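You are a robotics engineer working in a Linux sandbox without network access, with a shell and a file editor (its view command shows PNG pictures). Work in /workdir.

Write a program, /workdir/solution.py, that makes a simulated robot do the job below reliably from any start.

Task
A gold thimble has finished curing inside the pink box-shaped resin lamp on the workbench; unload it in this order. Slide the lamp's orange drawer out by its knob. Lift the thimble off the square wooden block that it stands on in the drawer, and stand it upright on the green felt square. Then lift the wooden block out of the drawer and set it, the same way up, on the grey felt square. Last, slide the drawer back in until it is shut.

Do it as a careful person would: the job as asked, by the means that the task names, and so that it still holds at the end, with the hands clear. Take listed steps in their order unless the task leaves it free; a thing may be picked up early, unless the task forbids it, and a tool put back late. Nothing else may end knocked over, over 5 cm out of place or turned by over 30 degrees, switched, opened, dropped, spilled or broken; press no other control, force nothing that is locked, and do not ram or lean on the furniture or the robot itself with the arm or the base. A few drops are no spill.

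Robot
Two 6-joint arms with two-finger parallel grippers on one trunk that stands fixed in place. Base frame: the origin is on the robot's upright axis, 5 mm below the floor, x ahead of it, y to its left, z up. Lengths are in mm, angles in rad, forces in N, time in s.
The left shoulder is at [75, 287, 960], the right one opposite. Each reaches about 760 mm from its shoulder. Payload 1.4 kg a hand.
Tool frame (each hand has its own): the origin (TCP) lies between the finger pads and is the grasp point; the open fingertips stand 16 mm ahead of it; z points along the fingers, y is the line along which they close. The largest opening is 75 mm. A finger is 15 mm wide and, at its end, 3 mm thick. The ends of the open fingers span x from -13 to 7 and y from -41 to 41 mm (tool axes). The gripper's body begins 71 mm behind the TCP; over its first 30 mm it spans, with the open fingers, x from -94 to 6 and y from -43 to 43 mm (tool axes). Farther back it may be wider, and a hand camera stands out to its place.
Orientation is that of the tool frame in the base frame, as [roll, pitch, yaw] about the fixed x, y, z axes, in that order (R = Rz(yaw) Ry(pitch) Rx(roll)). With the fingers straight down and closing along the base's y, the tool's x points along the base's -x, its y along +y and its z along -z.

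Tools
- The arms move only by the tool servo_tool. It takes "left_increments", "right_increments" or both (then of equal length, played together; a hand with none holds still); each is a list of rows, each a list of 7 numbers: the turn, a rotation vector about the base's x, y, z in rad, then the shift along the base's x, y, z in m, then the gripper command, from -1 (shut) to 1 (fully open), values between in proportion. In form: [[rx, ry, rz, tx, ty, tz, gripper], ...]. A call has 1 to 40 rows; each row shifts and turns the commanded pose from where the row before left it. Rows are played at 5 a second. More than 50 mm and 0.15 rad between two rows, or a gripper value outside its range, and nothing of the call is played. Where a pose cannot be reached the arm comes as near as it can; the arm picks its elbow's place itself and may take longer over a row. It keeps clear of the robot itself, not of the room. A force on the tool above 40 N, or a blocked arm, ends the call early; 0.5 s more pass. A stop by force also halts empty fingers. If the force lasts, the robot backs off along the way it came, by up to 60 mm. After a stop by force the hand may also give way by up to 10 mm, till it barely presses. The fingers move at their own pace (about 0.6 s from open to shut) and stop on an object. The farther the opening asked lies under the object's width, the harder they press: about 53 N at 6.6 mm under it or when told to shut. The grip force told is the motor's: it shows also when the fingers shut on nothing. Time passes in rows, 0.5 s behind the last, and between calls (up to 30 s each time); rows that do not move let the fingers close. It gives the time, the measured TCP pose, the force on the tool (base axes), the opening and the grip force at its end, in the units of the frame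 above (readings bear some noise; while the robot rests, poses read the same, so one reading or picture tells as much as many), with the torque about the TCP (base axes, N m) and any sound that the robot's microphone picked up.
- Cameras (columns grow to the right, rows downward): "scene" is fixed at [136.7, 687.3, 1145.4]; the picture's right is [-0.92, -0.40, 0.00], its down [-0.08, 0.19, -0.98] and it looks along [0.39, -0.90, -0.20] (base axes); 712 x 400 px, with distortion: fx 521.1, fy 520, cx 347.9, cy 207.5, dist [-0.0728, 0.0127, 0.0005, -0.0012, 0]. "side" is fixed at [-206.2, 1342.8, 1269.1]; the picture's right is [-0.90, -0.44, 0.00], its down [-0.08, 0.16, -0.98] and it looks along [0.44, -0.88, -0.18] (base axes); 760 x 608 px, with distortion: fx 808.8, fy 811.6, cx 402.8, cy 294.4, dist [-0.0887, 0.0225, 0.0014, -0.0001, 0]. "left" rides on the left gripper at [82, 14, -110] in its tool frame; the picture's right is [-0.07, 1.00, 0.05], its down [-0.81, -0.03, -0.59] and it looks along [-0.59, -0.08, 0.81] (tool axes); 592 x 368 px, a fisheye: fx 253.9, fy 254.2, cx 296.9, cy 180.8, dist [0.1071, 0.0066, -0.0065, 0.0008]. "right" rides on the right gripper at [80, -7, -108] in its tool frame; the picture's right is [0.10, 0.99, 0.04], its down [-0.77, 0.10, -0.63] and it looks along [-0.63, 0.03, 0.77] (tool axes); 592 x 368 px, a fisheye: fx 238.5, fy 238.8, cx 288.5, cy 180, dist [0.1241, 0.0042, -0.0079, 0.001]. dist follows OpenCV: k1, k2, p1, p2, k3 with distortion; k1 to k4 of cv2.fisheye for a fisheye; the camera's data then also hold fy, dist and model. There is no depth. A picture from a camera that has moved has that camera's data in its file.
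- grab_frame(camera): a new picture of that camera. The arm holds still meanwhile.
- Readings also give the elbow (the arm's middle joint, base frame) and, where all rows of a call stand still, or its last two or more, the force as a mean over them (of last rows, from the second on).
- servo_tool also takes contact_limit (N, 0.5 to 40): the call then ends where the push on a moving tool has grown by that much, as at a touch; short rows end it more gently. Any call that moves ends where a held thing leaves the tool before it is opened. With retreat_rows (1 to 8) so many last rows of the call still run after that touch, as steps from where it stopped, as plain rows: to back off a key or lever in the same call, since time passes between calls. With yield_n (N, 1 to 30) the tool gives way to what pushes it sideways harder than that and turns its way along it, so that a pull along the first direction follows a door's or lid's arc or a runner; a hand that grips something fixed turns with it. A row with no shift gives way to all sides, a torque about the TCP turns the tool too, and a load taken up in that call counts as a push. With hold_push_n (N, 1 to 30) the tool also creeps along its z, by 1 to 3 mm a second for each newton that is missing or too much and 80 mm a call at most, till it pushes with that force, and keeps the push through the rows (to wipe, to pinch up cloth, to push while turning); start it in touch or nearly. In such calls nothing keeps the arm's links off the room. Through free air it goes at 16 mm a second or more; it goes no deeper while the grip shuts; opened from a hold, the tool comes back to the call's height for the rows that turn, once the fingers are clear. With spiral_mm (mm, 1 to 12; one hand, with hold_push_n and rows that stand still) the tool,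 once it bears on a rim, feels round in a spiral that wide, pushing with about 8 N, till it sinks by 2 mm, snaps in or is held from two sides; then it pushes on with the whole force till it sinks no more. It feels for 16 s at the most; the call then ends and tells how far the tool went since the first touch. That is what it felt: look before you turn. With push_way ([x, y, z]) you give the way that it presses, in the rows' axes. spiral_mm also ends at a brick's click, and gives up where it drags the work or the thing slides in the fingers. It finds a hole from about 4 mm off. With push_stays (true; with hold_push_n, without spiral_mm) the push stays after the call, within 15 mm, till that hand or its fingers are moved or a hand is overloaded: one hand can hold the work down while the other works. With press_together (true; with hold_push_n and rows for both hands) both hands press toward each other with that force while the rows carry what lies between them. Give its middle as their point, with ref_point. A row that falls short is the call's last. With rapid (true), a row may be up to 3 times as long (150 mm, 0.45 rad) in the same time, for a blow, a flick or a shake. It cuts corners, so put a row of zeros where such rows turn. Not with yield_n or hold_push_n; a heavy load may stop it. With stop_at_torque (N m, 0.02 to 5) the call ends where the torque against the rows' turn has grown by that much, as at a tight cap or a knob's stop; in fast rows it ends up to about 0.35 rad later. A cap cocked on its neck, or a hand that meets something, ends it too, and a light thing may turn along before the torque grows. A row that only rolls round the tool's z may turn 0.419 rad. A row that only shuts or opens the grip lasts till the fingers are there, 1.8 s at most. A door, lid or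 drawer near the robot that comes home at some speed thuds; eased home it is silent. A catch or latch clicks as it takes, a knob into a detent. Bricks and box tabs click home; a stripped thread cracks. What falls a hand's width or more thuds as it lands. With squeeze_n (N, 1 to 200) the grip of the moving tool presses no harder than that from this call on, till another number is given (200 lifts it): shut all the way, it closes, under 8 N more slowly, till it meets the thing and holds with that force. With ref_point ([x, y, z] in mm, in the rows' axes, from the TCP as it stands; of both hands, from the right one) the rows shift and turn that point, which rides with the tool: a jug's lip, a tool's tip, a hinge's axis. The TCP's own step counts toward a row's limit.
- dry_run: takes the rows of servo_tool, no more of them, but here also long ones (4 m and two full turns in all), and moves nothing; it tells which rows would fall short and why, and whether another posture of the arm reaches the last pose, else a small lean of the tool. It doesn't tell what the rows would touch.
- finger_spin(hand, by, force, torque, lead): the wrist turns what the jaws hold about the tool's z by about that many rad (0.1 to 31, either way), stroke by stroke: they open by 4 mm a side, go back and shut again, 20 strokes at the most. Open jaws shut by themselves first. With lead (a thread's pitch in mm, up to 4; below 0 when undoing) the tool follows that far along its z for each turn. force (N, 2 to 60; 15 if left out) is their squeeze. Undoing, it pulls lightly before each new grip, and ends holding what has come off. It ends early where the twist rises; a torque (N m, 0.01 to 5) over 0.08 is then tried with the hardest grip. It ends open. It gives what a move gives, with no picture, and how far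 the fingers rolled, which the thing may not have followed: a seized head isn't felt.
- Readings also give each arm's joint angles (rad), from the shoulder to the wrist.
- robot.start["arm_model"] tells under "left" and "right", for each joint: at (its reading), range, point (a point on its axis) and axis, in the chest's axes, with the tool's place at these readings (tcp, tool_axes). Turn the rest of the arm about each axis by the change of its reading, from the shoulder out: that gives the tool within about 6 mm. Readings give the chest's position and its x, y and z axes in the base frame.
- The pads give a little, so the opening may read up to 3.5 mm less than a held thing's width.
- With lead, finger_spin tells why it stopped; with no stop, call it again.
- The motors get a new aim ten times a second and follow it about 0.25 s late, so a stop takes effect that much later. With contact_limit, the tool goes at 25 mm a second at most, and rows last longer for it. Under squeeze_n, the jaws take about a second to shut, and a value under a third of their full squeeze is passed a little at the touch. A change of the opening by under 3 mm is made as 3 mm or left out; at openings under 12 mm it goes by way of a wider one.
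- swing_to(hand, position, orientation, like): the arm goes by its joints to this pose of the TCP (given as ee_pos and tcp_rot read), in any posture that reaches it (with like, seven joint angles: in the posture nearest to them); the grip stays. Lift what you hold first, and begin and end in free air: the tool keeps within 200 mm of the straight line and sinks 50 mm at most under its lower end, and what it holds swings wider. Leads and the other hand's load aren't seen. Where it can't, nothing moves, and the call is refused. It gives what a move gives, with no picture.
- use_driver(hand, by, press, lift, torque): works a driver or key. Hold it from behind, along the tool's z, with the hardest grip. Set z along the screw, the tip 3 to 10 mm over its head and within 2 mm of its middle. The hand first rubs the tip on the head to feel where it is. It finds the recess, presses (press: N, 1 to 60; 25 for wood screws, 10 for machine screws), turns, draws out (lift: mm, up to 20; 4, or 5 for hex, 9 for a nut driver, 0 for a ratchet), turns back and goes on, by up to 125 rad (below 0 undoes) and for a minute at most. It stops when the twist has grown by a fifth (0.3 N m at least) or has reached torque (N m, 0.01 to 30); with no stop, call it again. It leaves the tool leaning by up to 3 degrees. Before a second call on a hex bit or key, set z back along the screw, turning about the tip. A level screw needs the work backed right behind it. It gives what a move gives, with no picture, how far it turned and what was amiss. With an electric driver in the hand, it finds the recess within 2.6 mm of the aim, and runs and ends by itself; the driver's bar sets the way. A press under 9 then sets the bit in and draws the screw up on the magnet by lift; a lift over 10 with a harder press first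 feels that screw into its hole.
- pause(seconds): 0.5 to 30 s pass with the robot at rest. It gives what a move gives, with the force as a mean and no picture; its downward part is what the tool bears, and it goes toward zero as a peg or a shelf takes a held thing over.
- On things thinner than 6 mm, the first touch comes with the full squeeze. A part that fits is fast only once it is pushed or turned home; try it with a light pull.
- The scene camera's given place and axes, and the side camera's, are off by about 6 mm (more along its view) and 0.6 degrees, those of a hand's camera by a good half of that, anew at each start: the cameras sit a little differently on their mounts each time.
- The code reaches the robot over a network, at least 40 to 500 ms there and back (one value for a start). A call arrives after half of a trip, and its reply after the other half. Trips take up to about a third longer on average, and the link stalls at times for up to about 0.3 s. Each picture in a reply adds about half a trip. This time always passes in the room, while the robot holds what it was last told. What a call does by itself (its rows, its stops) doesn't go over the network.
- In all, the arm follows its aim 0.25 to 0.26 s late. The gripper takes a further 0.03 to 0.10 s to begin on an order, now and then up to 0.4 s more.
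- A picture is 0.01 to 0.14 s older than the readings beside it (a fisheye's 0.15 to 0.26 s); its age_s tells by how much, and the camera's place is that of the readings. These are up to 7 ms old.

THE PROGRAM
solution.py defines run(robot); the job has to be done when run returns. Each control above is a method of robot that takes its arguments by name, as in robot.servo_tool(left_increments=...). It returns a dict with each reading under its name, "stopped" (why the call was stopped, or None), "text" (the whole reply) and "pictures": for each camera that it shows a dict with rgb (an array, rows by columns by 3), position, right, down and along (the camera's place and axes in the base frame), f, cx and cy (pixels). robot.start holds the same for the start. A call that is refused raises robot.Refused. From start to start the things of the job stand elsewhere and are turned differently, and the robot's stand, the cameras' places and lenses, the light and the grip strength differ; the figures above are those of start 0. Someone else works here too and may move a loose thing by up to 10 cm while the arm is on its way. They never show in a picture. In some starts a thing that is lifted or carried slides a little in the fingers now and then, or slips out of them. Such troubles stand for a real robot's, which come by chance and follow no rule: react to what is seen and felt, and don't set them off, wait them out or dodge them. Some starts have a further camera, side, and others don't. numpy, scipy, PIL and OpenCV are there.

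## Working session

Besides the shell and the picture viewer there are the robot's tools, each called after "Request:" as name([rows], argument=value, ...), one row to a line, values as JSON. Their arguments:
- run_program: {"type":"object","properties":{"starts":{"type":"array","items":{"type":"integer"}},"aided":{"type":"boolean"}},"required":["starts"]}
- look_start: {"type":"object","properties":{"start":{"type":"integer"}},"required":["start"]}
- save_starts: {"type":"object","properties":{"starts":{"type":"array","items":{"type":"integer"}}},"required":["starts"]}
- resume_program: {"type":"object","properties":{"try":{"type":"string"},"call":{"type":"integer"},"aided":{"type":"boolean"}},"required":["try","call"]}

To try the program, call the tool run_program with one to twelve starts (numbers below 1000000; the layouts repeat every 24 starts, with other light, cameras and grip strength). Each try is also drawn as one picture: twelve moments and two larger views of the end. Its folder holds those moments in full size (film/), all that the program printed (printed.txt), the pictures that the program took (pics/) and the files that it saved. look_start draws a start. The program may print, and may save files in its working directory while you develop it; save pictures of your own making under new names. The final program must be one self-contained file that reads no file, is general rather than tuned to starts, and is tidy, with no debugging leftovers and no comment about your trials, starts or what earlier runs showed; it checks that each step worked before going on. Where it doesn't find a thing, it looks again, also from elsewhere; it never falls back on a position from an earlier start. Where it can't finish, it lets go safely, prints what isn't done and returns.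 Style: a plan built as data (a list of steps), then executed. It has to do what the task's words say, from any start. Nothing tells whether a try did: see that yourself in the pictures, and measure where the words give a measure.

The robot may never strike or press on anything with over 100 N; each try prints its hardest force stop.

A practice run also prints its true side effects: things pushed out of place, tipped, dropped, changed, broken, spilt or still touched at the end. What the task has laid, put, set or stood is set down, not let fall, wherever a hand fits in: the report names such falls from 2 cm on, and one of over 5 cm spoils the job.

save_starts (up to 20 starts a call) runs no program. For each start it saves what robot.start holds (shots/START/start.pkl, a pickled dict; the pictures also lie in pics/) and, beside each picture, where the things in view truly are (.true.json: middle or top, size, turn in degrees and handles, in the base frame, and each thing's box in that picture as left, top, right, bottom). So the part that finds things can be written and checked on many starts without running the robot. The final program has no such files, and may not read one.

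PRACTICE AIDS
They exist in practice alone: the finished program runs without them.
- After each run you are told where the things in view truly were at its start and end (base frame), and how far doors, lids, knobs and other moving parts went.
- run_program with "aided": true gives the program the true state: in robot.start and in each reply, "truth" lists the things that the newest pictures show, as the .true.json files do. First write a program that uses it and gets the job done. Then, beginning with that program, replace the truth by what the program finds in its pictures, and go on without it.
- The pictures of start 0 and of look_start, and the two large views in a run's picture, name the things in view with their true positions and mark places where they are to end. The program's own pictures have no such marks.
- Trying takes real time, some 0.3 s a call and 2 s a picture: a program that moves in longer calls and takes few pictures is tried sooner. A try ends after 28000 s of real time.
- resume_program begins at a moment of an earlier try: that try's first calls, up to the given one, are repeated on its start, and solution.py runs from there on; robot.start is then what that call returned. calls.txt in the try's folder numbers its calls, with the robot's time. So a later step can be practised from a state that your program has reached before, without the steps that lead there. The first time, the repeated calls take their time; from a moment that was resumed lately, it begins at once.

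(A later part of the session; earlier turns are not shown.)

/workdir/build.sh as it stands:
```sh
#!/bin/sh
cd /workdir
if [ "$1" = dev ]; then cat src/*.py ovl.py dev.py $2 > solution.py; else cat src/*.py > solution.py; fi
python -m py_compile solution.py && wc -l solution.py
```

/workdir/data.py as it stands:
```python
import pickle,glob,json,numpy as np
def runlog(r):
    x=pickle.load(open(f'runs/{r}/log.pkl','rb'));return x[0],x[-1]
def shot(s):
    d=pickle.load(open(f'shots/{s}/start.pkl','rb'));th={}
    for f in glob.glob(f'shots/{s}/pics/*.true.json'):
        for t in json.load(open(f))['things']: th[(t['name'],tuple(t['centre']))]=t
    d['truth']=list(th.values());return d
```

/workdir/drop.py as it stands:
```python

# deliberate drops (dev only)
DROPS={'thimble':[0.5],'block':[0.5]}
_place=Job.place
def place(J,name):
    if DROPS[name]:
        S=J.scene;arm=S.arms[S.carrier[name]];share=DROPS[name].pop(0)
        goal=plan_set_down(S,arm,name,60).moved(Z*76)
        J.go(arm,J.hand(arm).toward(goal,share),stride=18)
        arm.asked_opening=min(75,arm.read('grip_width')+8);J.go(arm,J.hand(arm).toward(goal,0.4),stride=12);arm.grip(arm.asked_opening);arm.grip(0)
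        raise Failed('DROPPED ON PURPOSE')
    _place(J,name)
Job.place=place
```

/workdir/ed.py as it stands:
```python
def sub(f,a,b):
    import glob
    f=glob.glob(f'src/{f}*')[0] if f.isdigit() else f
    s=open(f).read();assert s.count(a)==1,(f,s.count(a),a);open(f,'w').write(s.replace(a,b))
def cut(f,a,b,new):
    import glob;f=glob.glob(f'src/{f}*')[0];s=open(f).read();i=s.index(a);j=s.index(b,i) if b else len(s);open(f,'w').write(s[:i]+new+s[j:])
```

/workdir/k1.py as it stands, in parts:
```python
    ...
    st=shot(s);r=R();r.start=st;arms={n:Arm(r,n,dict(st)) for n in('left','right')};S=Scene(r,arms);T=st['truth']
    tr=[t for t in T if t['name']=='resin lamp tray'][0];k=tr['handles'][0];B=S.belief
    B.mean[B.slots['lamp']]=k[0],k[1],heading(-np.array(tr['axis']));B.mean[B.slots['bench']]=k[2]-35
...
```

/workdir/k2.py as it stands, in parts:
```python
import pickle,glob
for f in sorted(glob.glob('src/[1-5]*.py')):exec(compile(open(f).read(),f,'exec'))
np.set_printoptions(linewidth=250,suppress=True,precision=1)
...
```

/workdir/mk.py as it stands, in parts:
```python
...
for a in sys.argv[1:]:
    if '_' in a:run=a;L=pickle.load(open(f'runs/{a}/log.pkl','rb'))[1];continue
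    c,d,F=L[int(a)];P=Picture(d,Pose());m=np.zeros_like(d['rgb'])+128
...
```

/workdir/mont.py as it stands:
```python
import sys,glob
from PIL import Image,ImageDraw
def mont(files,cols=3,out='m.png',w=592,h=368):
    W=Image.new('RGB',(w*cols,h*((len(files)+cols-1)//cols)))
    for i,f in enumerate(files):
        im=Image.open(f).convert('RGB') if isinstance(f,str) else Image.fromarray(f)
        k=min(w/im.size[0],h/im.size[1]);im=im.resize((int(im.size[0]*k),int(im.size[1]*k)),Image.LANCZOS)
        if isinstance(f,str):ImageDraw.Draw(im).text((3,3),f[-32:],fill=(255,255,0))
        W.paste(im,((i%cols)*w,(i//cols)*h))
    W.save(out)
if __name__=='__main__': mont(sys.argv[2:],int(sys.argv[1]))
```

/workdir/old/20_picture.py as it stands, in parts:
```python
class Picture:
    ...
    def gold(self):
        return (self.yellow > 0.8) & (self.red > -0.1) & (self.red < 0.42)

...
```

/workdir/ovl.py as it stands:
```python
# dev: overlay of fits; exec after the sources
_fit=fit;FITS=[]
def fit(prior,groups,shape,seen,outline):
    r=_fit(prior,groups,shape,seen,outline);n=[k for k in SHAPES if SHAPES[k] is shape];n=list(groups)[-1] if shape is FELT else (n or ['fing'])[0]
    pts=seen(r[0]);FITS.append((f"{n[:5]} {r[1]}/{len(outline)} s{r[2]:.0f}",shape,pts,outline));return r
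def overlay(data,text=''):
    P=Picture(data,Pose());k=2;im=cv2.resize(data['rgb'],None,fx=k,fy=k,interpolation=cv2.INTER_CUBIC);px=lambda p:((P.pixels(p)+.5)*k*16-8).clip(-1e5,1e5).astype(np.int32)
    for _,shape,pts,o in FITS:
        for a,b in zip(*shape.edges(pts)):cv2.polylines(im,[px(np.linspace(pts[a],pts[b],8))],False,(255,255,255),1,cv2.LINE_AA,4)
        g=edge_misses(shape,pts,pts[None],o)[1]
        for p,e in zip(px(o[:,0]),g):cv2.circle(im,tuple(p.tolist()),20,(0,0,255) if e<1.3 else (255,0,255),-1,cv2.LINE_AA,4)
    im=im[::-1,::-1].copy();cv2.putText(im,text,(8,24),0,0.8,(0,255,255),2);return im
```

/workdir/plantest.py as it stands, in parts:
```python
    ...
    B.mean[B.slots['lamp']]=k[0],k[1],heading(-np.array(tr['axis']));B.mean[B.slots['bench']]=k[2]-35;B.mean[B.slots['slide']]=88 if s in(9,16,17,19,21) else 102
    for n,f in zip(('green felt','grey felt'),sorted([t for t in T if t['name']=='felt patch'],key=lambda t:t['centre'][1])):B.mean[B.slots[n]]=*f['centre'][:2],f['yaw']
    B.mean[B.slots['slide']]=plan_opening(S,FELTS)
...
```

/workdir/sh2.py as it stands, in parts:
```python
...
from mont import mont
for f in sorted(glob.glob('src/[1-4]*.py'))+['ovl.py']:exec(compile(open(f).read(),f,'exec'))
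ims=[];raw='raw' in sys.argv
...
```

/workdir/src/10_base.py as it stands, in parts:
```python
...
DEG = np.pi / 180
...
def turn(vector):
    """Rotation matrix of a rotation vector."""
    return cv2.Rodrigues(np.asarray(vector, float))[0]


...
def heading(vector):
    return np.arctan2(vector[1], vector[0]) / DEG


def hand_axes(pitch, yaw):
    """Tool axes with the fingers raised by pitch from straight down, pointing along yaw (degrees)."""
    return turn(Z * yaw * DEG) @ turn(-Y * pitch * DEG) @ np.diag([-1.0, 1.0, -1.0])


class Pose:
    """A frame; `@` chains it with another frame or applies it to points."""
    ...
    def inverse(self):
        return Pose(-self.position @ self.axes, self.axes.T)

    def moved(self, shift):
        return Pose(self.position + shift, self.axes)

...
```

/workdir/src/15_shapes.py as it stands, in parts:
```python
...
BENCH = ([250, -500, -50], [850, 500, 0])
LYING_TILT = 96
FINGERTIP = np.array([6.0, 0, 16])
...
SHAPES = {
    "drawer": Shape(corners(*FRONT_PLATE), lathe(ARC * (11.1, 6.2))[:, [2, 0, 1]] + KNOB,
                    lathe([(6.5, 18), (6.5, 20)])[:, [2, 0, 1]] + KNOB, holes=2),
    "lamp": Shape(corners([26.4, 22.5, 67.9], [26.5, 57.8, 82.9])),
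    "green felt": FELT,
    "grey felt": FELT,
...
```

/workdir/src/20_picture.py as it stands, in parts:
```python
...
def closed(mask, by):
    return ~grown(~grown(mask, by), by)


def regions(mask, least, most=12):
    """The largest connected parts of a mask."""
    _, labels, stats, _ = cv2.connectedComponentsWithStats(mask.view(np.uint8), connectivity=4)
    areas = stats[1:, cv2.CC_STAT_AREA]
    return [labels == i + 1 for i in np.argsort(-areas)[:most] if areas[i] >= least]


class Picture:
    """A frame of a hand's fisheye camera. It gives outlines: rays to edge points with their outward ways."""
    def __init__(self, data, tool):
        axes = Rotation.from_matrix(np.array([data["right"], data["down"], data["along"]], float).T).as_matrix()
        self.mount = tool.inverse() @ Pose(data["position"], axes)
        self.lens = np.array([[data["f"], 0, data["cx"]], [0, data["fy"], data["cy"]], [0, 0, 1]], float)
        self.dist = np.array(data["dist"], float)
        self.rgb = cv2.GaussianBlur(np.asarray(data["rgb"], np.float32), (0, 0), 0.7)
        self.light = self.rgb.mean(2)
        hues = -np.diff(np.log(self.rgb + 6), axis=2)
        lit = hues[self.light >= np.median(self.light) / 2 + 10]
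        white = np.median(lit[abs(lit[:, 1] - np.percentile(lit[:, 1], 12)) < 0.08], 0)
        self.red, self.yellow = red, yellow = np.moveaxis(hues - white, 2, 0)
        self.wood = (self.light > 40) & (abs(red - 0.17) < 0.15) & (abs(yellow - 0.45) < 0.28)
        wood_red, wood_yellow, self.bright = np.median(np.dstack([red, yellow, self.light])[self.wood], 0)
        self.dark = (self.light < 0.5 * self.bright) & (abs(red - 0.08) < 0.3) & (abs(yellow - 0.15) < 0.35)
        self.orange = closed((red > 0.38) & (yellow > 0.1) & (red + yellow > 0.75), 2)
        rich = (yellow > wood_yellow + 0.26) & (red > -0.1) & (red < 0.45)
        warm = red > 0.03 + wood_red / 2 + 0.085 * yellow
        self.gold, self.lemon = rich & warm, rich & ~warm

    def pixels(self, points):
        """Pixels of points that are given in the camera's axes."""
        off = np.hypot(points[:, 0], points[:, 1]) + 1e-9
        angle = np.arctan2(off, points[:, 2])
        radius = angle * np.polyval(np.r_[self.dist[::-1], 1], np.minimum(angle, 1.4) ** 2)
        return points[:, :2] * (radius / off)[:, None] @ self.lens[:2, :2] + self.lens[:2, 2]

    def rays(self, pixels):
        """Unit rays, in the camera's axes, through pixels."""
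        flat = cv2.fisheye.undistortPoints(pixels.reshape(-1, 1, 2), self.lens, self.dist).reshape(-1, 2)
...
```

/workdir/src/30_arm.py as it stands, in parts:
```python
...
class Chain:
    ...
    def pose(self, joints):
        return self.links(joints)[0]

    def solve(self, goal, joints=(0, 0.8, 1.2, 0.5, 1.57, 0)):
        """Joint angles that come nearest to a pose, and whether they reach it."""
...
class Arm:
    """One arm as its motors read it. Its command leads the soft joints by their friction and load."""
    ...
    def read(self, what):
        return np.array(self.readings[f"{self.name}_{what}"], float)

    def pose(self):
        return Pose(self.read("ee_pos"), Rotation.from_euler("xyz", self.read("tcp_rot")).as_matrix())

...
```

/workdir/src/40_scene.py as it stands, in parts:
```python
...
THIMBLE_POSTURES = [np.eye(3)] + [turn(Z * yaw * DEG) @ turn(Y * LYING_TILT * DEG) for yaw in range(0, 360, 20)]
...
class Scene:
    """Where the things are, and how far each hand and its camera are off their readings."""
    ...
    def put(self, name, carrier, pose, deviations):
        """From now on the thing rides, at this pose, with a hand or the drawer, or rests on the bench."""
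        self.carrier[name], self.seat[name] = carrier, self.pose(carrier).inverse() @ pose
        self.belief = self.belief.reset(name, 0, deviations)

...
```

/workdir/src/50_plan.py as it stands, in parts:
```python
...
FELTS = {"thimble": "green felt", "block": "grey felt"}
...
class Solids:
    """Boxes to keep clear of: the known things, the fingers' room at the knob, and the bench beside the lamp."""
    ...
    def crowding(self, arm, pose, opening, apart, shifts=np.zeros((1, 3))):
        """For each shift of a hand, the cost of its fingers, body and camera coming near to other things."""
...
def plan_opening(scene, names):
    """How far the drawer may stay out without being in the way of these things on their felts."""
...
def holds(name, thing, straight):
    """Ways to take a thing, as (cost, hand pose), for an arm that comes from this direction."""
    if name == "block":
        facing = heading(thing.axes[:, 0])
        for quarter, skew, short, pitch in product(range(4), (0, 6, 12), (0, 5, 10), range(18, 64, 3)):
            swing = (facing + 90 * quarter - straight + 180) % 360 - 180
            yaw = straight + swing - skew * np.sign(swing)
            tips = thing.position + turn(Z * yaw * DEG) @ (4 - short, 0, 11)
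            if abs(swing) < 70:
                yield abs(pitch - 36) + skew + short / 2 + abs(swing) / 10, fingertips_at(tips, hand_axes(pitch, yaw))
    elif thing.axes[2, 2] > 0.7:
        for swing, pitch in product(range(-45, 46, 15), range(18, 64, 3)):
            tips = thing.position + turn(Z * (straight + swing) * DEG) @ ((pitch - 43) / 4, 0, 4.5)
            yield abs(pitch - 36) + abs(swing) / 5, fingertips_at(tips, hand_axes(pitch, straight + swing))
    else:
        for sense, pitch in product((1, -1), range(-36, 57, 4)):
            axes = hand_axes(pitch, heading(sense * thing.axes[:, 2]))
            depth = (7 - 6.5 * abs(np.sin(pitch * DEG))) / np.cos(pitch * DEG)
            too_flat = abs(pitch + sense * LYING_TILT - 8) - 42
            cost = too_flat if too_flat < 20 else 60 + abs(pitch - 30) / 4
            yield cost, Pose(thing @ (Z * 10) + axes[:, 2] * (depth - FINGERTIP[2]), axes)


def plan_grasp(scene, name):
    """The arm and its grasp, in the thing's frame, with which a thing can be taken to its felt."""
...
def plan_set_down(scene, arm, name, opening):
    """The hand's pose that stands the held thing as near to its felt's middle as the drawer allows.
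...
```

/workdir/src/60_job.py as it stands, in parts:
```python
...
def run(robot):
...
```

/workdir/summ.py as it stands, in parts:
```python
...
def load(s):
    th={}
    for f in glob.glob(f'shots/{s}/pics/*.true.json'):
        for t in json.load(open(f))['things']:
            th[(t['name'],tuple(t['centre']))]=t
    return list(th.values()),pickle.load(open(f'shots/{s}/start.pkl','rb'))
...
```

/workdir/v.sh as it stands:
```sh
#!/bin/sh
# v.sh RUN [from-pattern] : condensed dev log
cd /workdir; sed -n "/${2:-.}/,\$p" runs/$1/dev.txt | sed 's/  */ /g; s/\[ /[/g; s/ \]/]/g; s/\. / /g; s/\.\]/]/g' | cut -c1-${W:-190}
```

```bash
cd /workdir && cat > g.sh <<'E'
#!/bin/sh
# g.sh RUN pattern: only events
W=300 ./v.sh "$1" "$2" | grep "Trouble\|Done\|Not done\|EXC\|!!\|guess\|grip\|est " | sed 's/np.float64//; s/ moved.*//; s/Trouble with .*.: /T: /' | cut -c1-130
E
chmod +x g.sh; ./g.sh 017_start17 DROPPED | head -20; ./g.sh 017_start1 DROPPED | head -10;  ./g.sh 017_start6 DROPPED | head -48; python - <<'E'
import pickle
for r in (17,1):
    C,L,S=pickle.load(open(f'/workdir/runs/017_start{r}/log.pkl','rb'))
    print([t for c in C if c[0]=='grab' for t in c[2]['truth'] if t['name']=='thimble'][-1])
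E
```

```text
T: DROPPED ON PURPOSE
 grip r (0,) None 9.7
 grip r ((19.0),) None 0.1
 guess thimble 13 0.66 up 0.48 [577.8 -147.6 10.5]
 guess thimble 13 0.61 up 0.47 [578.7 -148.1 10.5]
 guess thimble 12 0.63 up 0.57 [581.5 -154.7 10.5]
T: no hand can get there
T: no hand can get there
T: no hand can get there
 est thimble bench [577.7 -152.8 10.2] tilt 96 true ([572.0, -166.0], -7.0, 99)
T: no hand can get there
Not done: stand the thimble on the green felt; set the block on the grey felt; slide the drawer shut
T: DROPPED ON PURPOSE
 grip r (0,) None 26.3
 grip r ((19.0),) None 0.2
 guess thimble 15 0.84 up 0.61 [517 -159.1 10.5]
 guess thimble 15 0.80 up 0.59 [516.7 -157.5 10.5]
 guess thimble 16 0.84 up 0.64 [514.8 -160.4 10.5]
T: no hand can get there
 est thimble bench [516.8 -160.2 10] tilt 96 true ([515.0, -169.0], -6.0, 99)
T: no hand can get there
 est thimble bench [516.4 -159.8 9.8] tilt 96 true ([515.0, -169.0], -6.0, 99)
T: DROPPED ON PURPOSE
 grip r (0,) None 8.3
 grip r ((19.0),) None 0.0
 guess thimble 17 0.85 up 0.61 [527.2 -115.7 10.5]
 guess thimble 17 0.80 up 0.62 [526.9 -114.1 10.5]
 guess thimble 17 0.82 up 0.62 [529.2 -116.5 10.5]
 est thimble bench [530.5 -113.5 10.1] tilt 96 true ([541.0, -125.0], -7.0, 99)
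 est thimble bench [530.3 -113.5 10] tilt 96 true ([541.0, -125.0], -7.0, 99)
 est thimble bench [530.8 -113.6 9.9] tilt 97 true ([541.0, -125.0], -7.0, 99)
 grip r (0,) None 16.5
 est thimble right [525.9 -112.5 91.6] tilt 106 true ([536.0, -124.0], 74.0, 99)
 est thimble right [438.5 -234.1 87.1] tilt 97 true ([436.0, -225.0], 75.0, 89)
 est thimble right [436 -235.4 41] tilt 96 true ([433.0, -226.0], 27.0, 89)
 est thimble right [434.1 -235.1 14.7] tilt 96 true ([432.0, -226.0], 2.0, 89)
 grip r ((33.0),) None 0.1
 est thimble bench [434.3 -235.6 14.6] tilt 102 true ([432.0, -225.0], -2.0, 99)
 guess thimble 16 0.25 up 0.25 [429.7 -213 16.5]
 guess thimble 2 0.18 up 0.13 [393 62.3 10.5]
 guess thimble 18 0.20 up 0.18 [399.4 -45.9 10.5]
 guess thimble 2 0.21 up 0.14 [392.1 60 10.5]
 guess thimble 8 0.23 up 0.16 [408.8 13.1 10.5]
 guess thimble 0 0.00 up 0.00 None
 guess thimble 17 0.18 up 0.13 [388.2 31.5 10.5]
T: the thimble is not to be found
 guess thimble 7 0.26 up 0.26 [436.8 -225.5 16.5]
 guess thimble 2 0.18 up 0.13 [390.8 68.7 10.5]
 guess thimble 7 0.21 up 0.21 [435.5 -224 16.5]
 guess thimble 13 0.21 up 0.15 [402.4 76.7 10.5]
 guess thimble 18 0.22 up 0.16 [394.3 -40.3 10.5]
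 guess thimble 0 0.00 up 0.00 None
 guess thimble 6 0.19 up 0.14 [398.5 -47.2 10.5]
T: the thimble is not to be found
 guess thimble 7 0.25 up 0.24 [435.2 -223.2 16.5]
 guess thimble 12 0.16 up 0.11 [404.6 79.6 10.5]
 guess thimble 7 0.21 up 0.19 [407.7 -52.5 10.5]
 guess thimble 13 0.21 up 0.15 [400 78.2 10.5]
 guess thimble 1 0.21 up 0.15 [386.8 23.5 10.5]
 guess thimble 0 0.00 up 0.00 None
 guess thimble 7 0.20 up 0.13 [394.6 20.7 10.5]
T: the thimble is not to be found
 guess thimble 7 0.22 up 0.21 [434.8 -221.3 16.5]
 guess thimble 1 0.17 up 0.11 [384.6 74.1 10.5]
 guess thimble 7 0.21 up 0.20 [399 15.6 10.5]
 guess thimble 13 0.20 up 0.13 [405.4 13.4 10.5]
 guess thimble 7 0.24 up 0.17 [398.2 16.1 10.5]
 guess thimble 0 0.00 up 0.00 None
 guess thimble 7 0.18 up 0.13 [398.6 -43.6 10.5]
T: the thimble is not to be found
{'name': 'thimble', 'centre': [572.0, -166.0, 863.0], 'size': [21.0, 20.0, 23.0], 'yaw': 133.0, 'tilt': 99, 'foot_top_z': [848.0, 879.0]}
{'name': 'thimble', 'centre': [515.0, -169.0, 867.0], 'size': [20.0, 19.0, 22.0], 'yaw': 48.0, 'tilt': 99, 'foot_top_z': [853.0, 881.0]}
```

```bash
cd /workdir && cat mk.py; grep -n "guess thimble 16 0.25" -B12 runs/017_start6/dev.txt | grep " L[0-9]" | cut -c1-150; cat > gm.py <<'E'
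# gm.py RUN idx.. : crops round the thimble, raw + gold mask
import sys,glob,pickle
for f in sorted(glob.glob('src/[1-4]*.py')):exec(compile(open(f).read(),f,'exec'))
tiles=[]
for a in sys.argv[1:]:
    if '_' in a:run=a;_,L,S=pickle.load(open(f'runs/{a}/log.pkl','rb'));continue
    c,d,F=L[int(a)];cp,ca,T,_,_=S['cams'][int(a)];P=Picture(d,Pose());cam=Pose(cp,ca).inverse()
    pts=cam@Pose(*T['thimble'])@SHAPES['thimble'].points;px=P.pixels(pts);m=px.mean(0);r=max(np.ptp(px,axis=0).max()*1.1,25)
    M=np.array([[110/r,0,110-m[0]*110/r],[0,110/r,110-m[1]*110/r]]);im=np.ascontiguousarray(d['rgb']).astype(np.uint8);mk=im//2;mk[P.gold]=(255,120,0);mk[P.lemon]=(255,255,0)
    A,B=[cv2.warpAffine(i,M,(220,220),flags=f) for i,f in((im,cv2.INTER_CUBIC),(mk,0))];cv2.putText(A,f'{run[9:]} {a}',(2,14),0,.5,(0,255,255),1);tiles.append(np.vstack([A,B]))
while len(tiles)%8:tiles.append(tiles[0]*0)
cv2.imwrite('m.png',np.vstack([np.hstack(tiles[i:i+8]) for i in range(0,len(tiles),8)])[...,::-1])
E
python gm.py 017_start6 28 30 32 34 35 36 37 016_start26 24 32 34 35 016_start17 37 41 45 56 017_start17 26
```

```text
# mk.py RUN idx.. : picture + masks + chroma maps
import sys,glob,pickle
from mont import mont
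for f in sorted(glob.glob('src/[12]*.py')):exec(compile(open(f).read(),f,'exec'))
ims=[]
for a in sys.argv[1:]:
    if '_' in a:run=a;L=pickle.load(open(f'runs/{a}/log.pkl','rb'))[1];continue
    c,d,F=L[int(a)];P=Picture(d,Pose());m=np.zeros_like(d['rgb'])+128
    for k,col in(('wood',(200,170,120)),('dark',(0,0,0)),('orange',(255,60,0)),('gold',(0,0,255)),('lemon',(255,255,0))):m[getattr(P,k)]=col
    cm=lambda v,a,b:cv2.applyColorMap(((v-a)/(b-a)*255).clip(0,255).astype(np.uint8),cv2.COLORMAP_TURBO)[...,::-1]
    ims+=[x[::-1,::-1].copy() for x in(d['rgb'],m,cm(P.red,-.3,1.2),cm(P.yellow,-.5,2))];print(run,a,'wood',np.median(P.red[P.wood]).round(2),np.median(P.yellow[P.wood]).round(2),P.bright.round())
mont(ims,4,w=480,h=298)
136-  L35 r | fing 114/186 s0, drawe 21/73 s0, drawe 22/73 s1, green 148/159 s1, lamp 11/14 s0, thimb 18/23 s2, block 29/29 s0 B0.34 | jump block 2.3 
140-  L36 r | fing 138/226 s0, drawe 47/61 s0, green 103/103 s0, grey  39/41 s1, block 18/19 s0 B0.32 | jump block 0.8 drawe 0.3 green 1.0 grey  2.0 |
143-  L37 r | fing 145/179 s0, drawe 49/51 s0, green 145/145 s0, grey  43/47 s1 B0.01 | jump drawe 1.1 green 0.9 grey  2.2 | slide 100.7 lamp [629.5  
```

View /workdir/m.png

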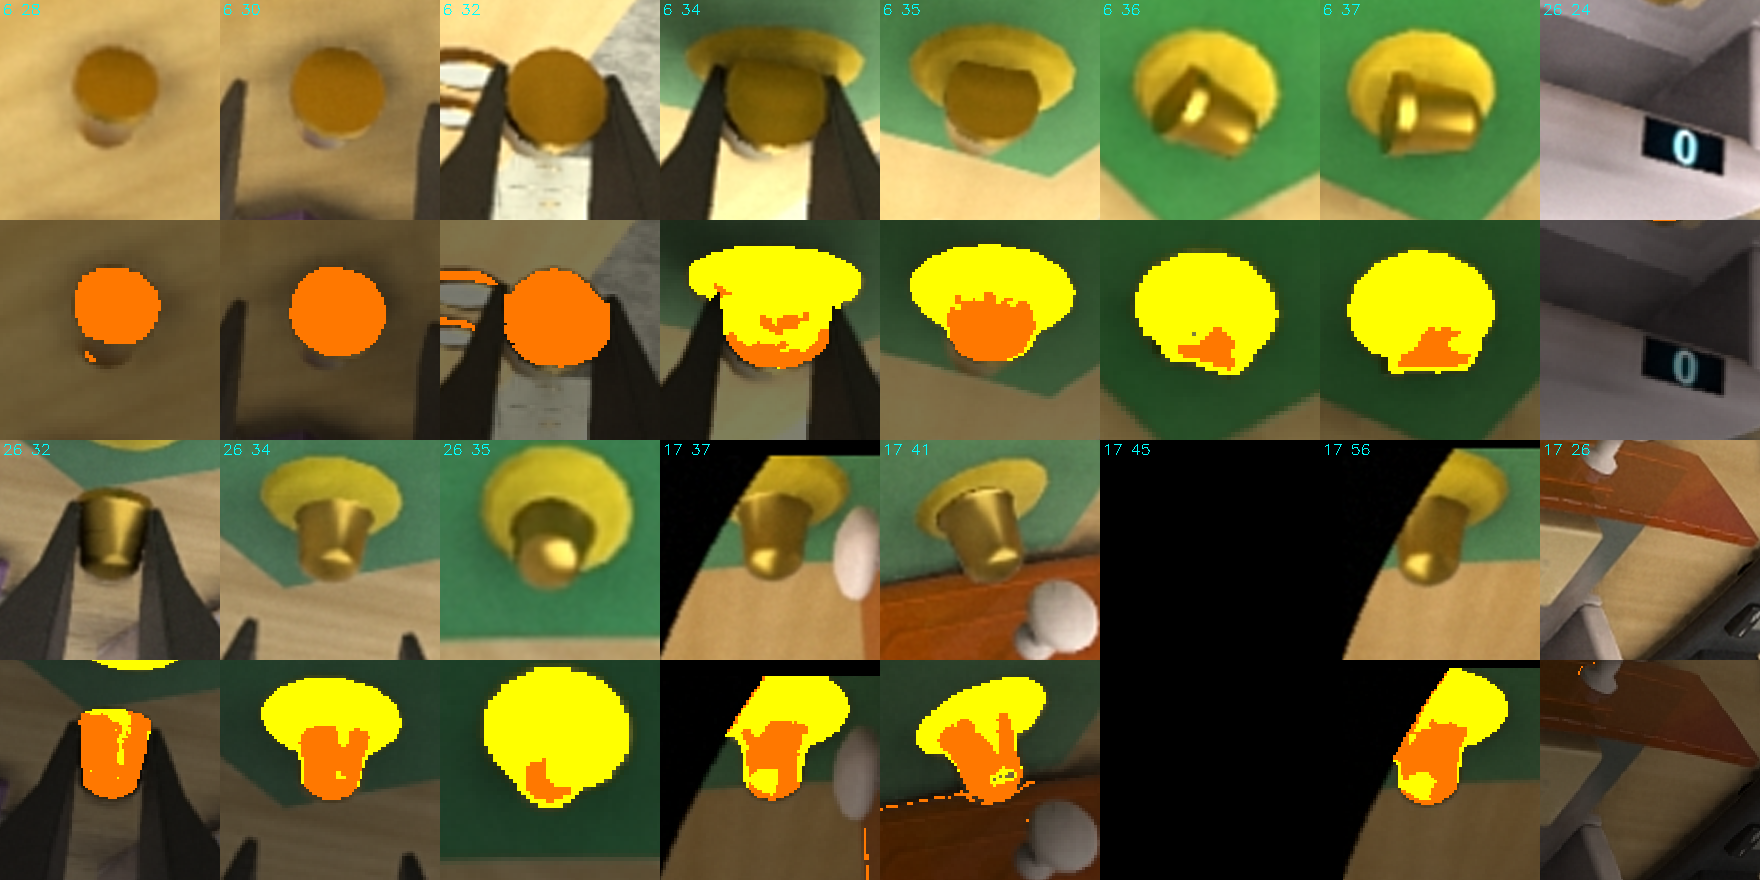

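```bash
cd /workdir && python - <<'E'
from ed import *
sub('20','''        self.gold, self.lemon = rich & warm, rich & ~warm
''','''        self.gold, self.lemon = rich & warm, rich & ~warm
        self.add_mirroring_gold(rich)

    def add_mirroring_gold(self, rich):
        """On the felt's yellow dot the gold takes on the dot's hue, but stays duller."""
        glow = self.rgb[..., 1] - self.rgb[..., 2]
        for region in regions(rich, 100):
            if self.lemon[region].mean() > 0.3:
                dull = region & (self.gold | (glow < 0.72 * np.percentile(glow[region & self.lemon], 75)))
                self.gold |= closed(~closed(~dull, 2), 7) & region
''')
E
python gm.py 017_start6 34 35 36 37 38 016_start26 32 33 34 35 016_start17 37 41 56 25 26 27 016_start132 25 26 27 28 016_start34 25 26 27 28
```

```text
(no output)
```

View /workdir/m.png

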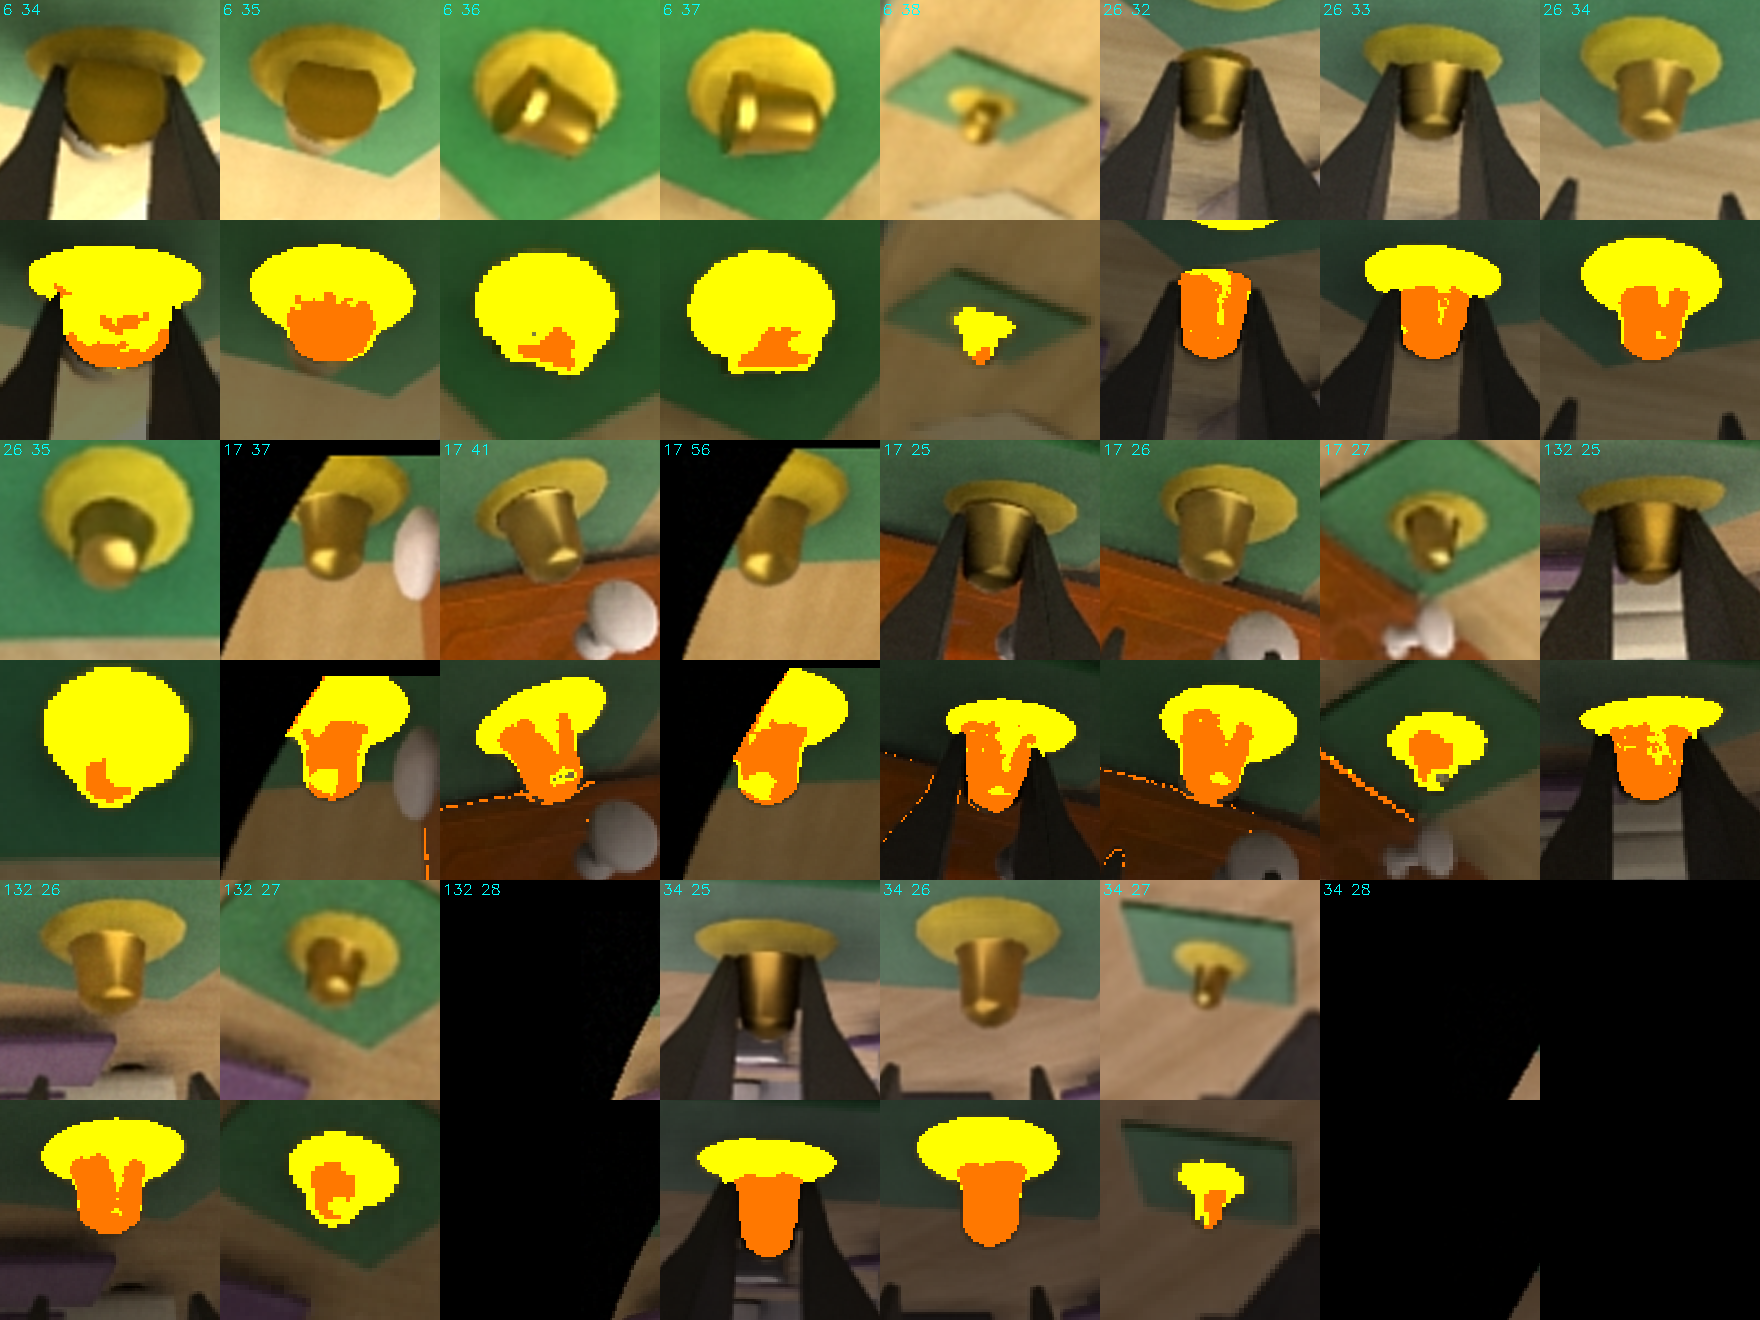

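```bash
cd /workdir && python - <<'E'
from ed import *
s=open('gm.py').read()
i=s.index("mk=im//2");j=s.index("while len")
s=s[:i]+"""A=cv2.warpAffine(im,M,(220,220),flags=cv2.INTER_CUBIC);B=cv2.warpAffine(P.gold.astype(np.uint8),M,(220,220),flags=0)
    cv2.drawContours(A,cv2.findContours(B,cv2.RETR_LIST,1)[0],-1,(255,0,255),1);cv2.putText(A,f'{run[9:]} {a}',(2,14),0,.5,(0,255,255),1);tiles.append(cv2.resize(A,(160,160),interpolation=3))
"""+s[j:]
open('gm.py','w').write(s)
E
python gm.py 017_start6 34 35 36 37 38 016_start26 32 33 34 35 016_start17 37 41 56 25 26 27 016_start132 25 26 27 016_start34 25 26 27 20 21 22
```

```text
(no output)
```

View /workdir/m.png

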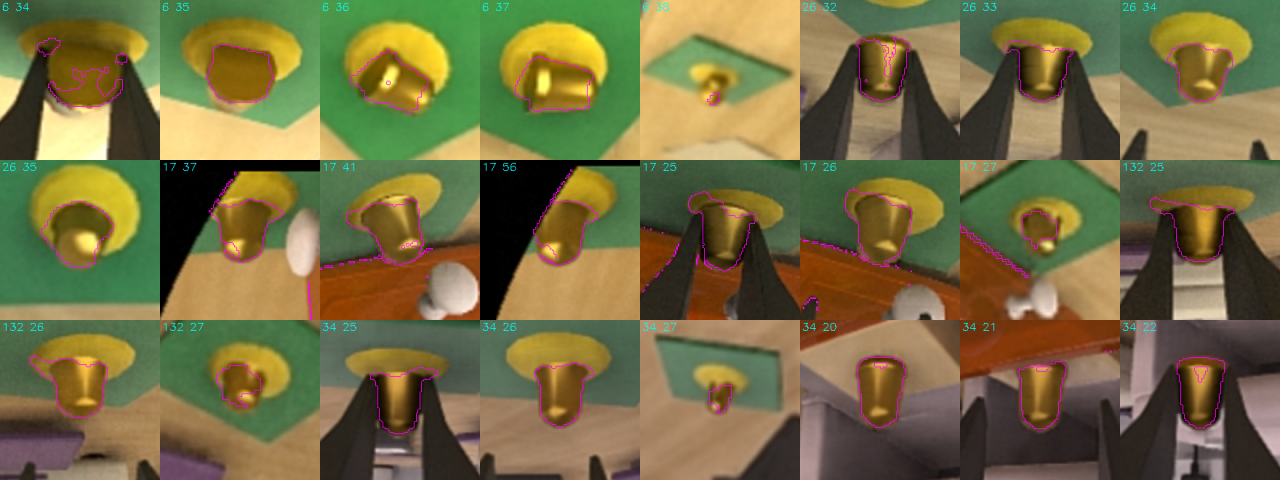

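```bash
cd /workdir && python - <<'E'
from ed import *
sub('15','LYING_TILT = 96','LYING_TILT = 99')
sub('50','''        for sense, pitch in product((1, -1), range(-36, 57, 4)):
            axes = hand_axes(pitch, heading(sense * thing.axes[:, 2]))
''','''        for sense, roll, pitch in product((1, -1), (0, -16, 16), range(-36, 57, 4)):
            axes = turn(thing.axes[:, 2] * roll * DEG) @ hand_axes(pitch, heading(sense * thing.axes[:, 2]))
''')
sub('50','yield cost, Pose(thing','yield cost + abs(roll), Pose(thing')
E
cat > ly.py <<'E'
import sys,time
from data import *
for f in sorted(glob.glob('src/[1-5]*.py')):exec(compile(open(f).read(),f,'exec'))
np.set_printoptions(linewidth=220,suppress=True,precision=0)
class R:pass
from multiprocessing import Pool
def one(s):
  st=shot(s);r=R();r.start=st;T=st['truth'];rng=np.random.default_rng(s);res=[];t0=time.time()
  for where in 'TTBBF':
    arms={n:Arm(r,n,dict(st)) for n in('left','right')};S=Scene(r,arms)
    tr=[t for t in T if t['name']=='resin lamp tray'][0];k=tr['handles'][0];B=S.belief
    B.mean[B.slots['lamp']]=k[0],k[1],heading(-np.array(tr['axis']));B.mean[B.slots['bench']]=k[2]-35
    for n,f in zip(('green felt','grey felt'),sorted([t for t in T if t['name']=='felt patch'],key=lambda t:t['centre'][1])):B.mean[B.slots[n]]=*f['centre'][:2],f['yaw']
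    B.mean[B.slots['slide']]=plan_opening(S,FELTS);n='thimble'
    if where=='T':m=S.pose('drawer')@(rng.uniform(50,105),rng.choice([-50,50]),22)
    elif where=='F':m=S.pose('green felt')@(0,0,15)
    else:m=S.pose('drawer')@(rng.uniform(-40,60),rng.uniform(-140,-95),9)
    ax=THIMBLE_POSTURES[rng.integers(1,19)];S.put(n,'bench',Pose(m-9.5*ax[:,2],ax),1);o=where+':'
    try:
      for att in range(4):
        a,g=plan_grasp(S,n);h=S.pose(n)@g;q=a.chain.solve(h)[0];a.joints=lambda q=q:q;o+=a.name[0]+'%.0f'%Solids(S).crowding(a,h,40,[n])[0];S.put(n,a.name,S.pose(n),1)
        p=plan_set_down(S,a,n,30);o+='/%.0f'%Solids(S).crowding(a,p,30,[n])[0];p=p@g.inverse();t=np.arccos(p.axes[2,2].clip(max=1))/DEG
        if t<40:o+='=UP%.0f'%t;break
        S.put(n,'bench',p,1)
    except Failed as e:o+='X'
    res.append(o)
  return s,res,'%.0fs'%(time.time()-t0)
with Pool(2) as P:
  A=P.map(one,range(0,24,int(sys.argv[1])))
for s,r,t in A:print(s,*r,t)
print({w:'%d/%d'%(sum('UP' in o for _,r,_ in A for o in r if o[0]==w),sum(o[0]==w for _,r,_ in A for o in r)) for w in 'TBF'})
E
OMP_NUM_THREADS=1 python ly.py 2
```

```text
0 T:X T:r82/0r1/0=UP15 B:r11/0r0/0=UP10 B:r43/0=UP10 F:r0/0=UP10 10s
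2 T:r153/0r1/0=UP10 T:r57/1r0/0=UP20 B:r1/0r0/0=UP15 B:r0/0r0/0=UP15 F:r0/0r0/0=UP15 15s
4 T:r159/0=UP10 T:r188/0r0/0=UP15 B:r0/0r20/0=UP10 B:r0/0=UP15 F:r0/0r0/0=UP15 12s
6 T:l27/67r0/0=UP15 T:l72/67r0/0=UP15 B:r0/0r0/0=UP10 B:r6/0=UP10 F:r0/0=UP10 11s
8 T:r160/0r1/0=UP15 T:X B:r0/0r8/0=UP10 B:r0/0r8/0=UP10 F:r0/0=UP10 10s
10 T:X T:l162/50r0/0r0/0r0/0 B:r0/0=UP20 B:r0/0=UP15 F:r4/0=UP10 13s
12 T:X T:r113X B:r0/0r0/0r0/0r0/0 B:r0/0r8/0=UP10 F:r0/0=UP15 10s
14 T:l166/82r0/2=UP15 T:X B:r0/0r1/2=UP15 B:r0/0=UP20 F:r0/2=UP15 12s
16 T:l58/2l2/2l2/2l2/2 T:l71/2l2/2l2/2l2/2 B:r0/0r0/0r0/0r0/0 B:r0/0r0/0r0/0r0/0 F:r5/20r1/0r0/0r0/0 29s
18 T:r95/0=UP10 T:r78/0r0/0=UP20 B:r0/0=UP20 B:r0/0l1/0=UP15 F:r0/0=UP15 12s
20 T:r159/0=UP10 T:r88/0=UP10 B:r0/0r0/0=UP15 B:r1/0r0/0=UP15 F:r0/0r0/0=UP15 11s
22 T:X T:r97/0=UP10 B:r0/0l5/18r0/2=UP15 B:X F:r0/0r0/0r0/0r0/0 15s
{'T': '14/24', 'B': '20/24', 'F': '10/12'}
```

```bash
cd /workdir && ./build.sh dev drop.py
```

```text
1339 solution.py
```

Request:
run_program(starts=[17,1,6], aided=true)

```text
start 17: the program ran to its end; ended at 289 s after 182 calls; force stops 0; side effects: thimble tipped; print block was dragged, not carried; picture: runs/018_start17/film.png
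truly, at the start (base frame, mm): resin lamp tray middle [680.0, -50.0, 874.0], slid to 0.0 (shut 0.0, open 105.0); thimble middle [686.0, -51.0, 904.0], turned -95.0 degrees; felt patch middle [492.0, -56.0, 858.0], turned -86.0 degrees; printing block middle [686.0, -51.0, 880.0], turned -95.0 degrees; felt patch middle [483.0, 98.0, 858.0], turned -48.0 degrees; resin pendant middle [405.0, -63.0, 859.0], turned -95.0 degrees; resin pendant middle [399.0, 3.0, 859.0], turned -126.0 degrees; felt flower middle [432.0, 199.0, 858.0], turned -93.0 degrees; tape cassette middle [428.0, -341.0, 863.0], turned -88.0 degrees; chipboard tag middle [402.0, -415.0, 857.0], turned -92.0 degrees; wooden tag middle [467.0, 322.0, 858.0], turned -37.0 degrees; label printer text key middle [630.0, -232.0, 907.0], slid to -0.0 (shut 0.0, open 3.0); rubber stamp middle [541.0, -405.0, 890.0], turned -153.0 degrees; label printer print key middle [624.0, -302.0, 907.0], slid to -0.0 (shut 0.0, open 3.0); resin lamp start key middle [671.0, -100.0, 947.0], slid to -0.0 (shut 0.0, open 3.0); glue gun dock power switch middle [631.0, 144.0, 880.0], turned to -10.0 degrees (shut -10.0, open 10.0)
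truly, at the end (base frame, mm): resin lamp tray middle [584.0, -33.0, 874.0], slid to 102.4 (shut 0.0, open 105.0); thimble middle [498.0, -56.0, 869.0], turned -76.0 degrees; felt patch middle [494.0, -55.0, 858.0], turned -86.0 degrees; printing block middle [588.0, -36.0, 880.0], turned -97.0 degrees; felt patch middle [483.0, 98.0, 858.0], turned -48.0 degrees; felt flower middle [432.0, 199.0, 858.0], turned -93.0 degrees; tape cassette middle [428.0, -341.0, 863.0], turned -88.0 degrees; wooden tag middle [467.0, 322.0, 858.0], turned -37.0 degrees; resin pendant middle [405.0, -63.0, 859.0], turned -95.0 degrees; chipboard tag middle [402.0, -415.0, 857.0], turned -92.0 degrees; label printer text key middle [630.0, -232.0, 907.0], slid to -0.0 (shut 0.0, open 3.0); rubber stamp middle [541.0, -405.0, 890.0], turned -153.0 degrees; label printer print key middle [624.0, -302.0, 907.0], slid to -0.0 (shut 0.0, open 3.0); resin pendant middle [399.0, 3.0, 859.0], turned -126.0 degrees; glue gun dock power switch middle [631.0, 144.0, 880.0], turned to -10.0 degrees (shut -10.0, open 10.0); glue gun trigger middle [684.0, 170.0, 955.0], slid to -0.0 (shut 0.0, open 9.0)
truly, parts that move: resin lamp tray slides from 0 (shut) to 105 (open) mm: 0 at the start, 0 to 103.3 on the way, 102.4 at the end; label printer text key slides from 0 (shut) to 3 (open) mm: -0 at the start, -0 to -0 on the way, -0 at the end; label printer print key slides from 0 (shut) to 3 (open) mm: -0 at the start, -0 to -0 on the way, -0 at the end; resin lamp start key slides from 0 (shut) to 3 (open) mm: -0 at the start, -0 to -0 on the way, -0 at the end; glue gun dock power switch turns from -10 (shut) to 10 (open) degrees: -10 at the start, -10 to -10 on the way, -10 at the end; glue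 gun trigger slides from 0 (shut) to 9 (open) mm: -0 at the start, -0 to -0 on the way, -0 at the end

start 1: the program ran to its end; ended at 296 s after 170 calls; force stops 0; side effects: thimble tipped; print block was dragged, not carried; picture: runs/018_start1/film.png
truly, at the start (base frame, mm): resin lamp tray middle [666.0, 16.0, 878.0], slid to 0.0 (shut 0.0, open 105.0); felt patch middle [455.0, -229.0, 862.0], turned -167.0 degrees; printing block middle [672.0, 16.0, 884.0], turned -85.0 degrees; felt patch middle [424.0, 137.0, 862.0], turned 164.0 degrees; resin pendant middle [388.0, -54.0, 863.0], turned -68.0 degrees; leather patch middle [343.0, 570.0, 861.0], turned -85.0 degrees; resin pendant middle [402.0, 18.0, 863.0], turned -103.0 degrees; embosser crank middle [479.0, 572.0, 918.0], turned to 0.0 degrees (shut 0.0, open 1080.0); leather patch middle [335.0, 660.0, 861.0], turned -85.0 degrees; wooden tag middle [426.0, 284.0, 862.0], turned -141.0 degrees; tape cassette middle [490.0, -343.0, 867.0], turned -54.0 degrees; felt flower middle [370.0, 205.0, 862.0], turned -88.0 degrees; embosser roller middle [573.0, 580.0, 933.0], turned to 0.0 degrees (shut 0.0, open 360.0); chipboard tag middle [422.0, -433.0, 861.0], turned -96.0 degrees; label printer text key middle [648.0, -171.0, 911.0], slid to -0.0 (shut 0.0, open 3.0); embosser bed middle [566.0, 655.0, 895.0], slid to 0.0 (shut 0.0, open 200.0)
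truly, at the end (base frame, mm): resin lamp tray middle [565.0, 7.0, 878.0], slid to 102.2 (shut 0.0, open 105.0); thimble middle [488.0, -179.0, 873.0], turned -2.0 degrees; felt patch middle [460.0, -196.0, 862.0], turned -164.0 degrees; printing block middle [570.0, 7.0, 884.0], turned -85.0 degrees; felt patch middle [424.0, 137.0, 862.0], turned 164.0 degrees; felt flower middle [370.0, 205.0, 862.0], turned -88.0 degrees; wooden tag middle [426.0, 284.0, 862.0], turned -141.0 degrees; tape cassette middle [499.0, -342.0, 867.0], turned -54.0 degrees; resin pendant middle [388.0, -54.0, 863.0], turned -68.0 degrees; chipboard tag middle [422.0, -433.0, 861.0], turned -96.0 degrees; glue gun dock power switch middle [585.0, 200.0, 884.0], turned to -10.0 degrees (shut -10.0, open 10.0); glue gun trigger middle [633.0, 234.0, 959.0], slid to -0.0 (shut 0.0, open 9.0); resin pendant middle [402.0, 18.0, 863.0], turned -103.0 degrees; rubber stamp middle [527.0, -439.0, 894.0], turned -108.0 degrees; glue gun middle [658.0, 236.0, 948.0], turned -85.0 degrees; label printer print key middle [654.0, -241.0, 911.0], slid to -0.0 (shut 0.0, open 3.0)
truly, parts that move: resin lamp tray slides from 0 (shut) to 105 (open) mm: 0 at the start, 0 to 102.2 on the way, 102.2 at the end; embosser crank turns from 0 (shut) to 1080 (open) degrees: 0 at the start, 0 to 0 on the way, 0 at the end; embosser roller turns from 0 (shut) to 360 (open) degrees: 0 at the start, 0 to 0 on the way, 0 at the end; label printer text key slides from 0 (shut) to 3 (open) mm: -0 at the start, -0 to -0 on the way, -0 at the end; embosser bed slides from 0 (shut) to 200 (open) mm: 0 at the start, 0 to 0 on the way, 0 at the end; glue gun dock power switch turns from -10 (shut) to 10 (open) degrees: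 -10 at the start, -10 to -10 on the way, -10 at the end; glue gun trigger slides from 0 (shut) to 9 (open) mm: -0 at the start, -0 to -0 on the way, -0 at the end; label printer print key slides from 0 (shut) to 3 (open) mm: -0 at the start, -0 to -0 on the way, -0 at the end

start 6: the program ran to its end; ended at 320 s after 185 calls; force stops 0; side effects: print block tipped; picture: runs/018_start6/film.png
truly, at the start (base frame, mm): resin lamp tray middle [706.0, 33.0, 869.0], slid to 0.0 (shut 0.0, open 105.0); felt patch middle [431.0, -229.0, 853.0], turned -12.0 degrees; felt patch middle [522.0, 219.0, 853.0], turned -90.0 degrees; felt flower middle [409.0, 246.0, 853.0], turned -83.0 degrees; resin pendant middle [423.0, -29.0, 854.0], turned -76.0 degrees; resin pendant middle [419.0, 41.0, 854.0], turned -94.0 degrees; wooden tag middle [394.0, 387.0, 853.0], turned -140.0 degrees; glue gun dock power switch middle [631.0, 219.0, 875.0], turned to -10.0 degrees (shut -10.0, open 10.0); glue gun trigger middle [679.0, 252.0, 950.0], slid to -0.0 (shut 0.0, open 9.0); glue gun dock middle [674.0, 252.0, 870.0], turned -87.0 degrees; chipboard tag middle [499.0, -408.0, 852.0], turned -120.0 degrees; glue gun middle [704.0, 253.0, 939.0], turned -87.0 degrees; tape cassette middle [600.0, -305.0, 858.0], turned -105.0 degrees; label printer text key middle [682.0, -154.0, 902.0], slid to -0.0 (shut 0.0, open 3.0)
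truly, at the end (base frame, mm): resin lamp tray middle [705.0, 33.0, 869.0], slid to 0.0 (shut 0.0, open 105.0); thimble middle [433.0, -231.0, 867.0], turned -128.0 degrees; felt patch middle [431.0, -229.0, 853.0], turned -12.0 degrees; printing block middle [514.0, 219.0, 868.0], turned -9.0 degrees; felt patch middle [522.0, 219.0, 853.0], turned -90.0 degrees; felt flower middle [409.0, 246.0, 853.0], turned -83.0 degrees; wooden tag middle [394.0, 387.0, 853.0], turned -140.0 degrees; resin pendant middle [419.0, 41.0, 854.0], turned -94.0 degrees; chipboard tag middle [499.0, -408.0, 852.0], turned -120.0 degrees; resin pendant middle [423.0, -29.0, 854.0], turned -76.0 degrees; tape cassette middle [600.0, -305.0, 858.0], turned -105.0 degrees; glue gun dock power switch middle [631.0, 219.0, 875.0], turned to -10.0 degrees (shut -10.0, open 10.0); glue gun trigger middle [679.0, 252.0, 950.0], slid to -0.0 (shut 0.0, open 9.0); rubber stamp middle [572.0, -436.0, 885.0], turned -102.0 degrees; label printer print key middle [685.0, -224.0, 902.0], slid to -0.0 (shut 0.0, open 3.0); glue gun middle [704.0, 253.0, 939.0], turned -87.0 degrees
truly, parts that move: resin lamp tray slides from 0 (shut) to 105 (open) mm: 0 at the start, 0 to 102.8 on the way, 0 at the end; glue gun dock power switch turns from -10 (shut) to 10 (open) degrees: -10 at the start, -10 to -10 on the way, -10 at the end; glue gun trigger slides from 0 (shut) to 9 (open) mm: -0 at the start, -0 to -0 on the way, -0 at the end; label printer text key slides from 0 (shut) to 3 (open) mm: -0 at the start, -0 to -0 on the way, -0 at the end; embosser crank turns from 0 (shut) to 1080 (open) degrees: 0 at the start, 0 to 0 on the way, 0 at the end; label printer print key slides from 0 (shut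) to 3 (open) mm: -0 at the start, -0 to -0 on the way, -0 at the end; resin lamp start key slides from 0 (shut) to 3 (open) mm: -0 at the start, -0 to -0 on the way, -0 at the end; label printer lid turns from 0 (shut) to 100 (open) degrees: -0 at the start, -0 to -0 on the way, -0 at the end
```

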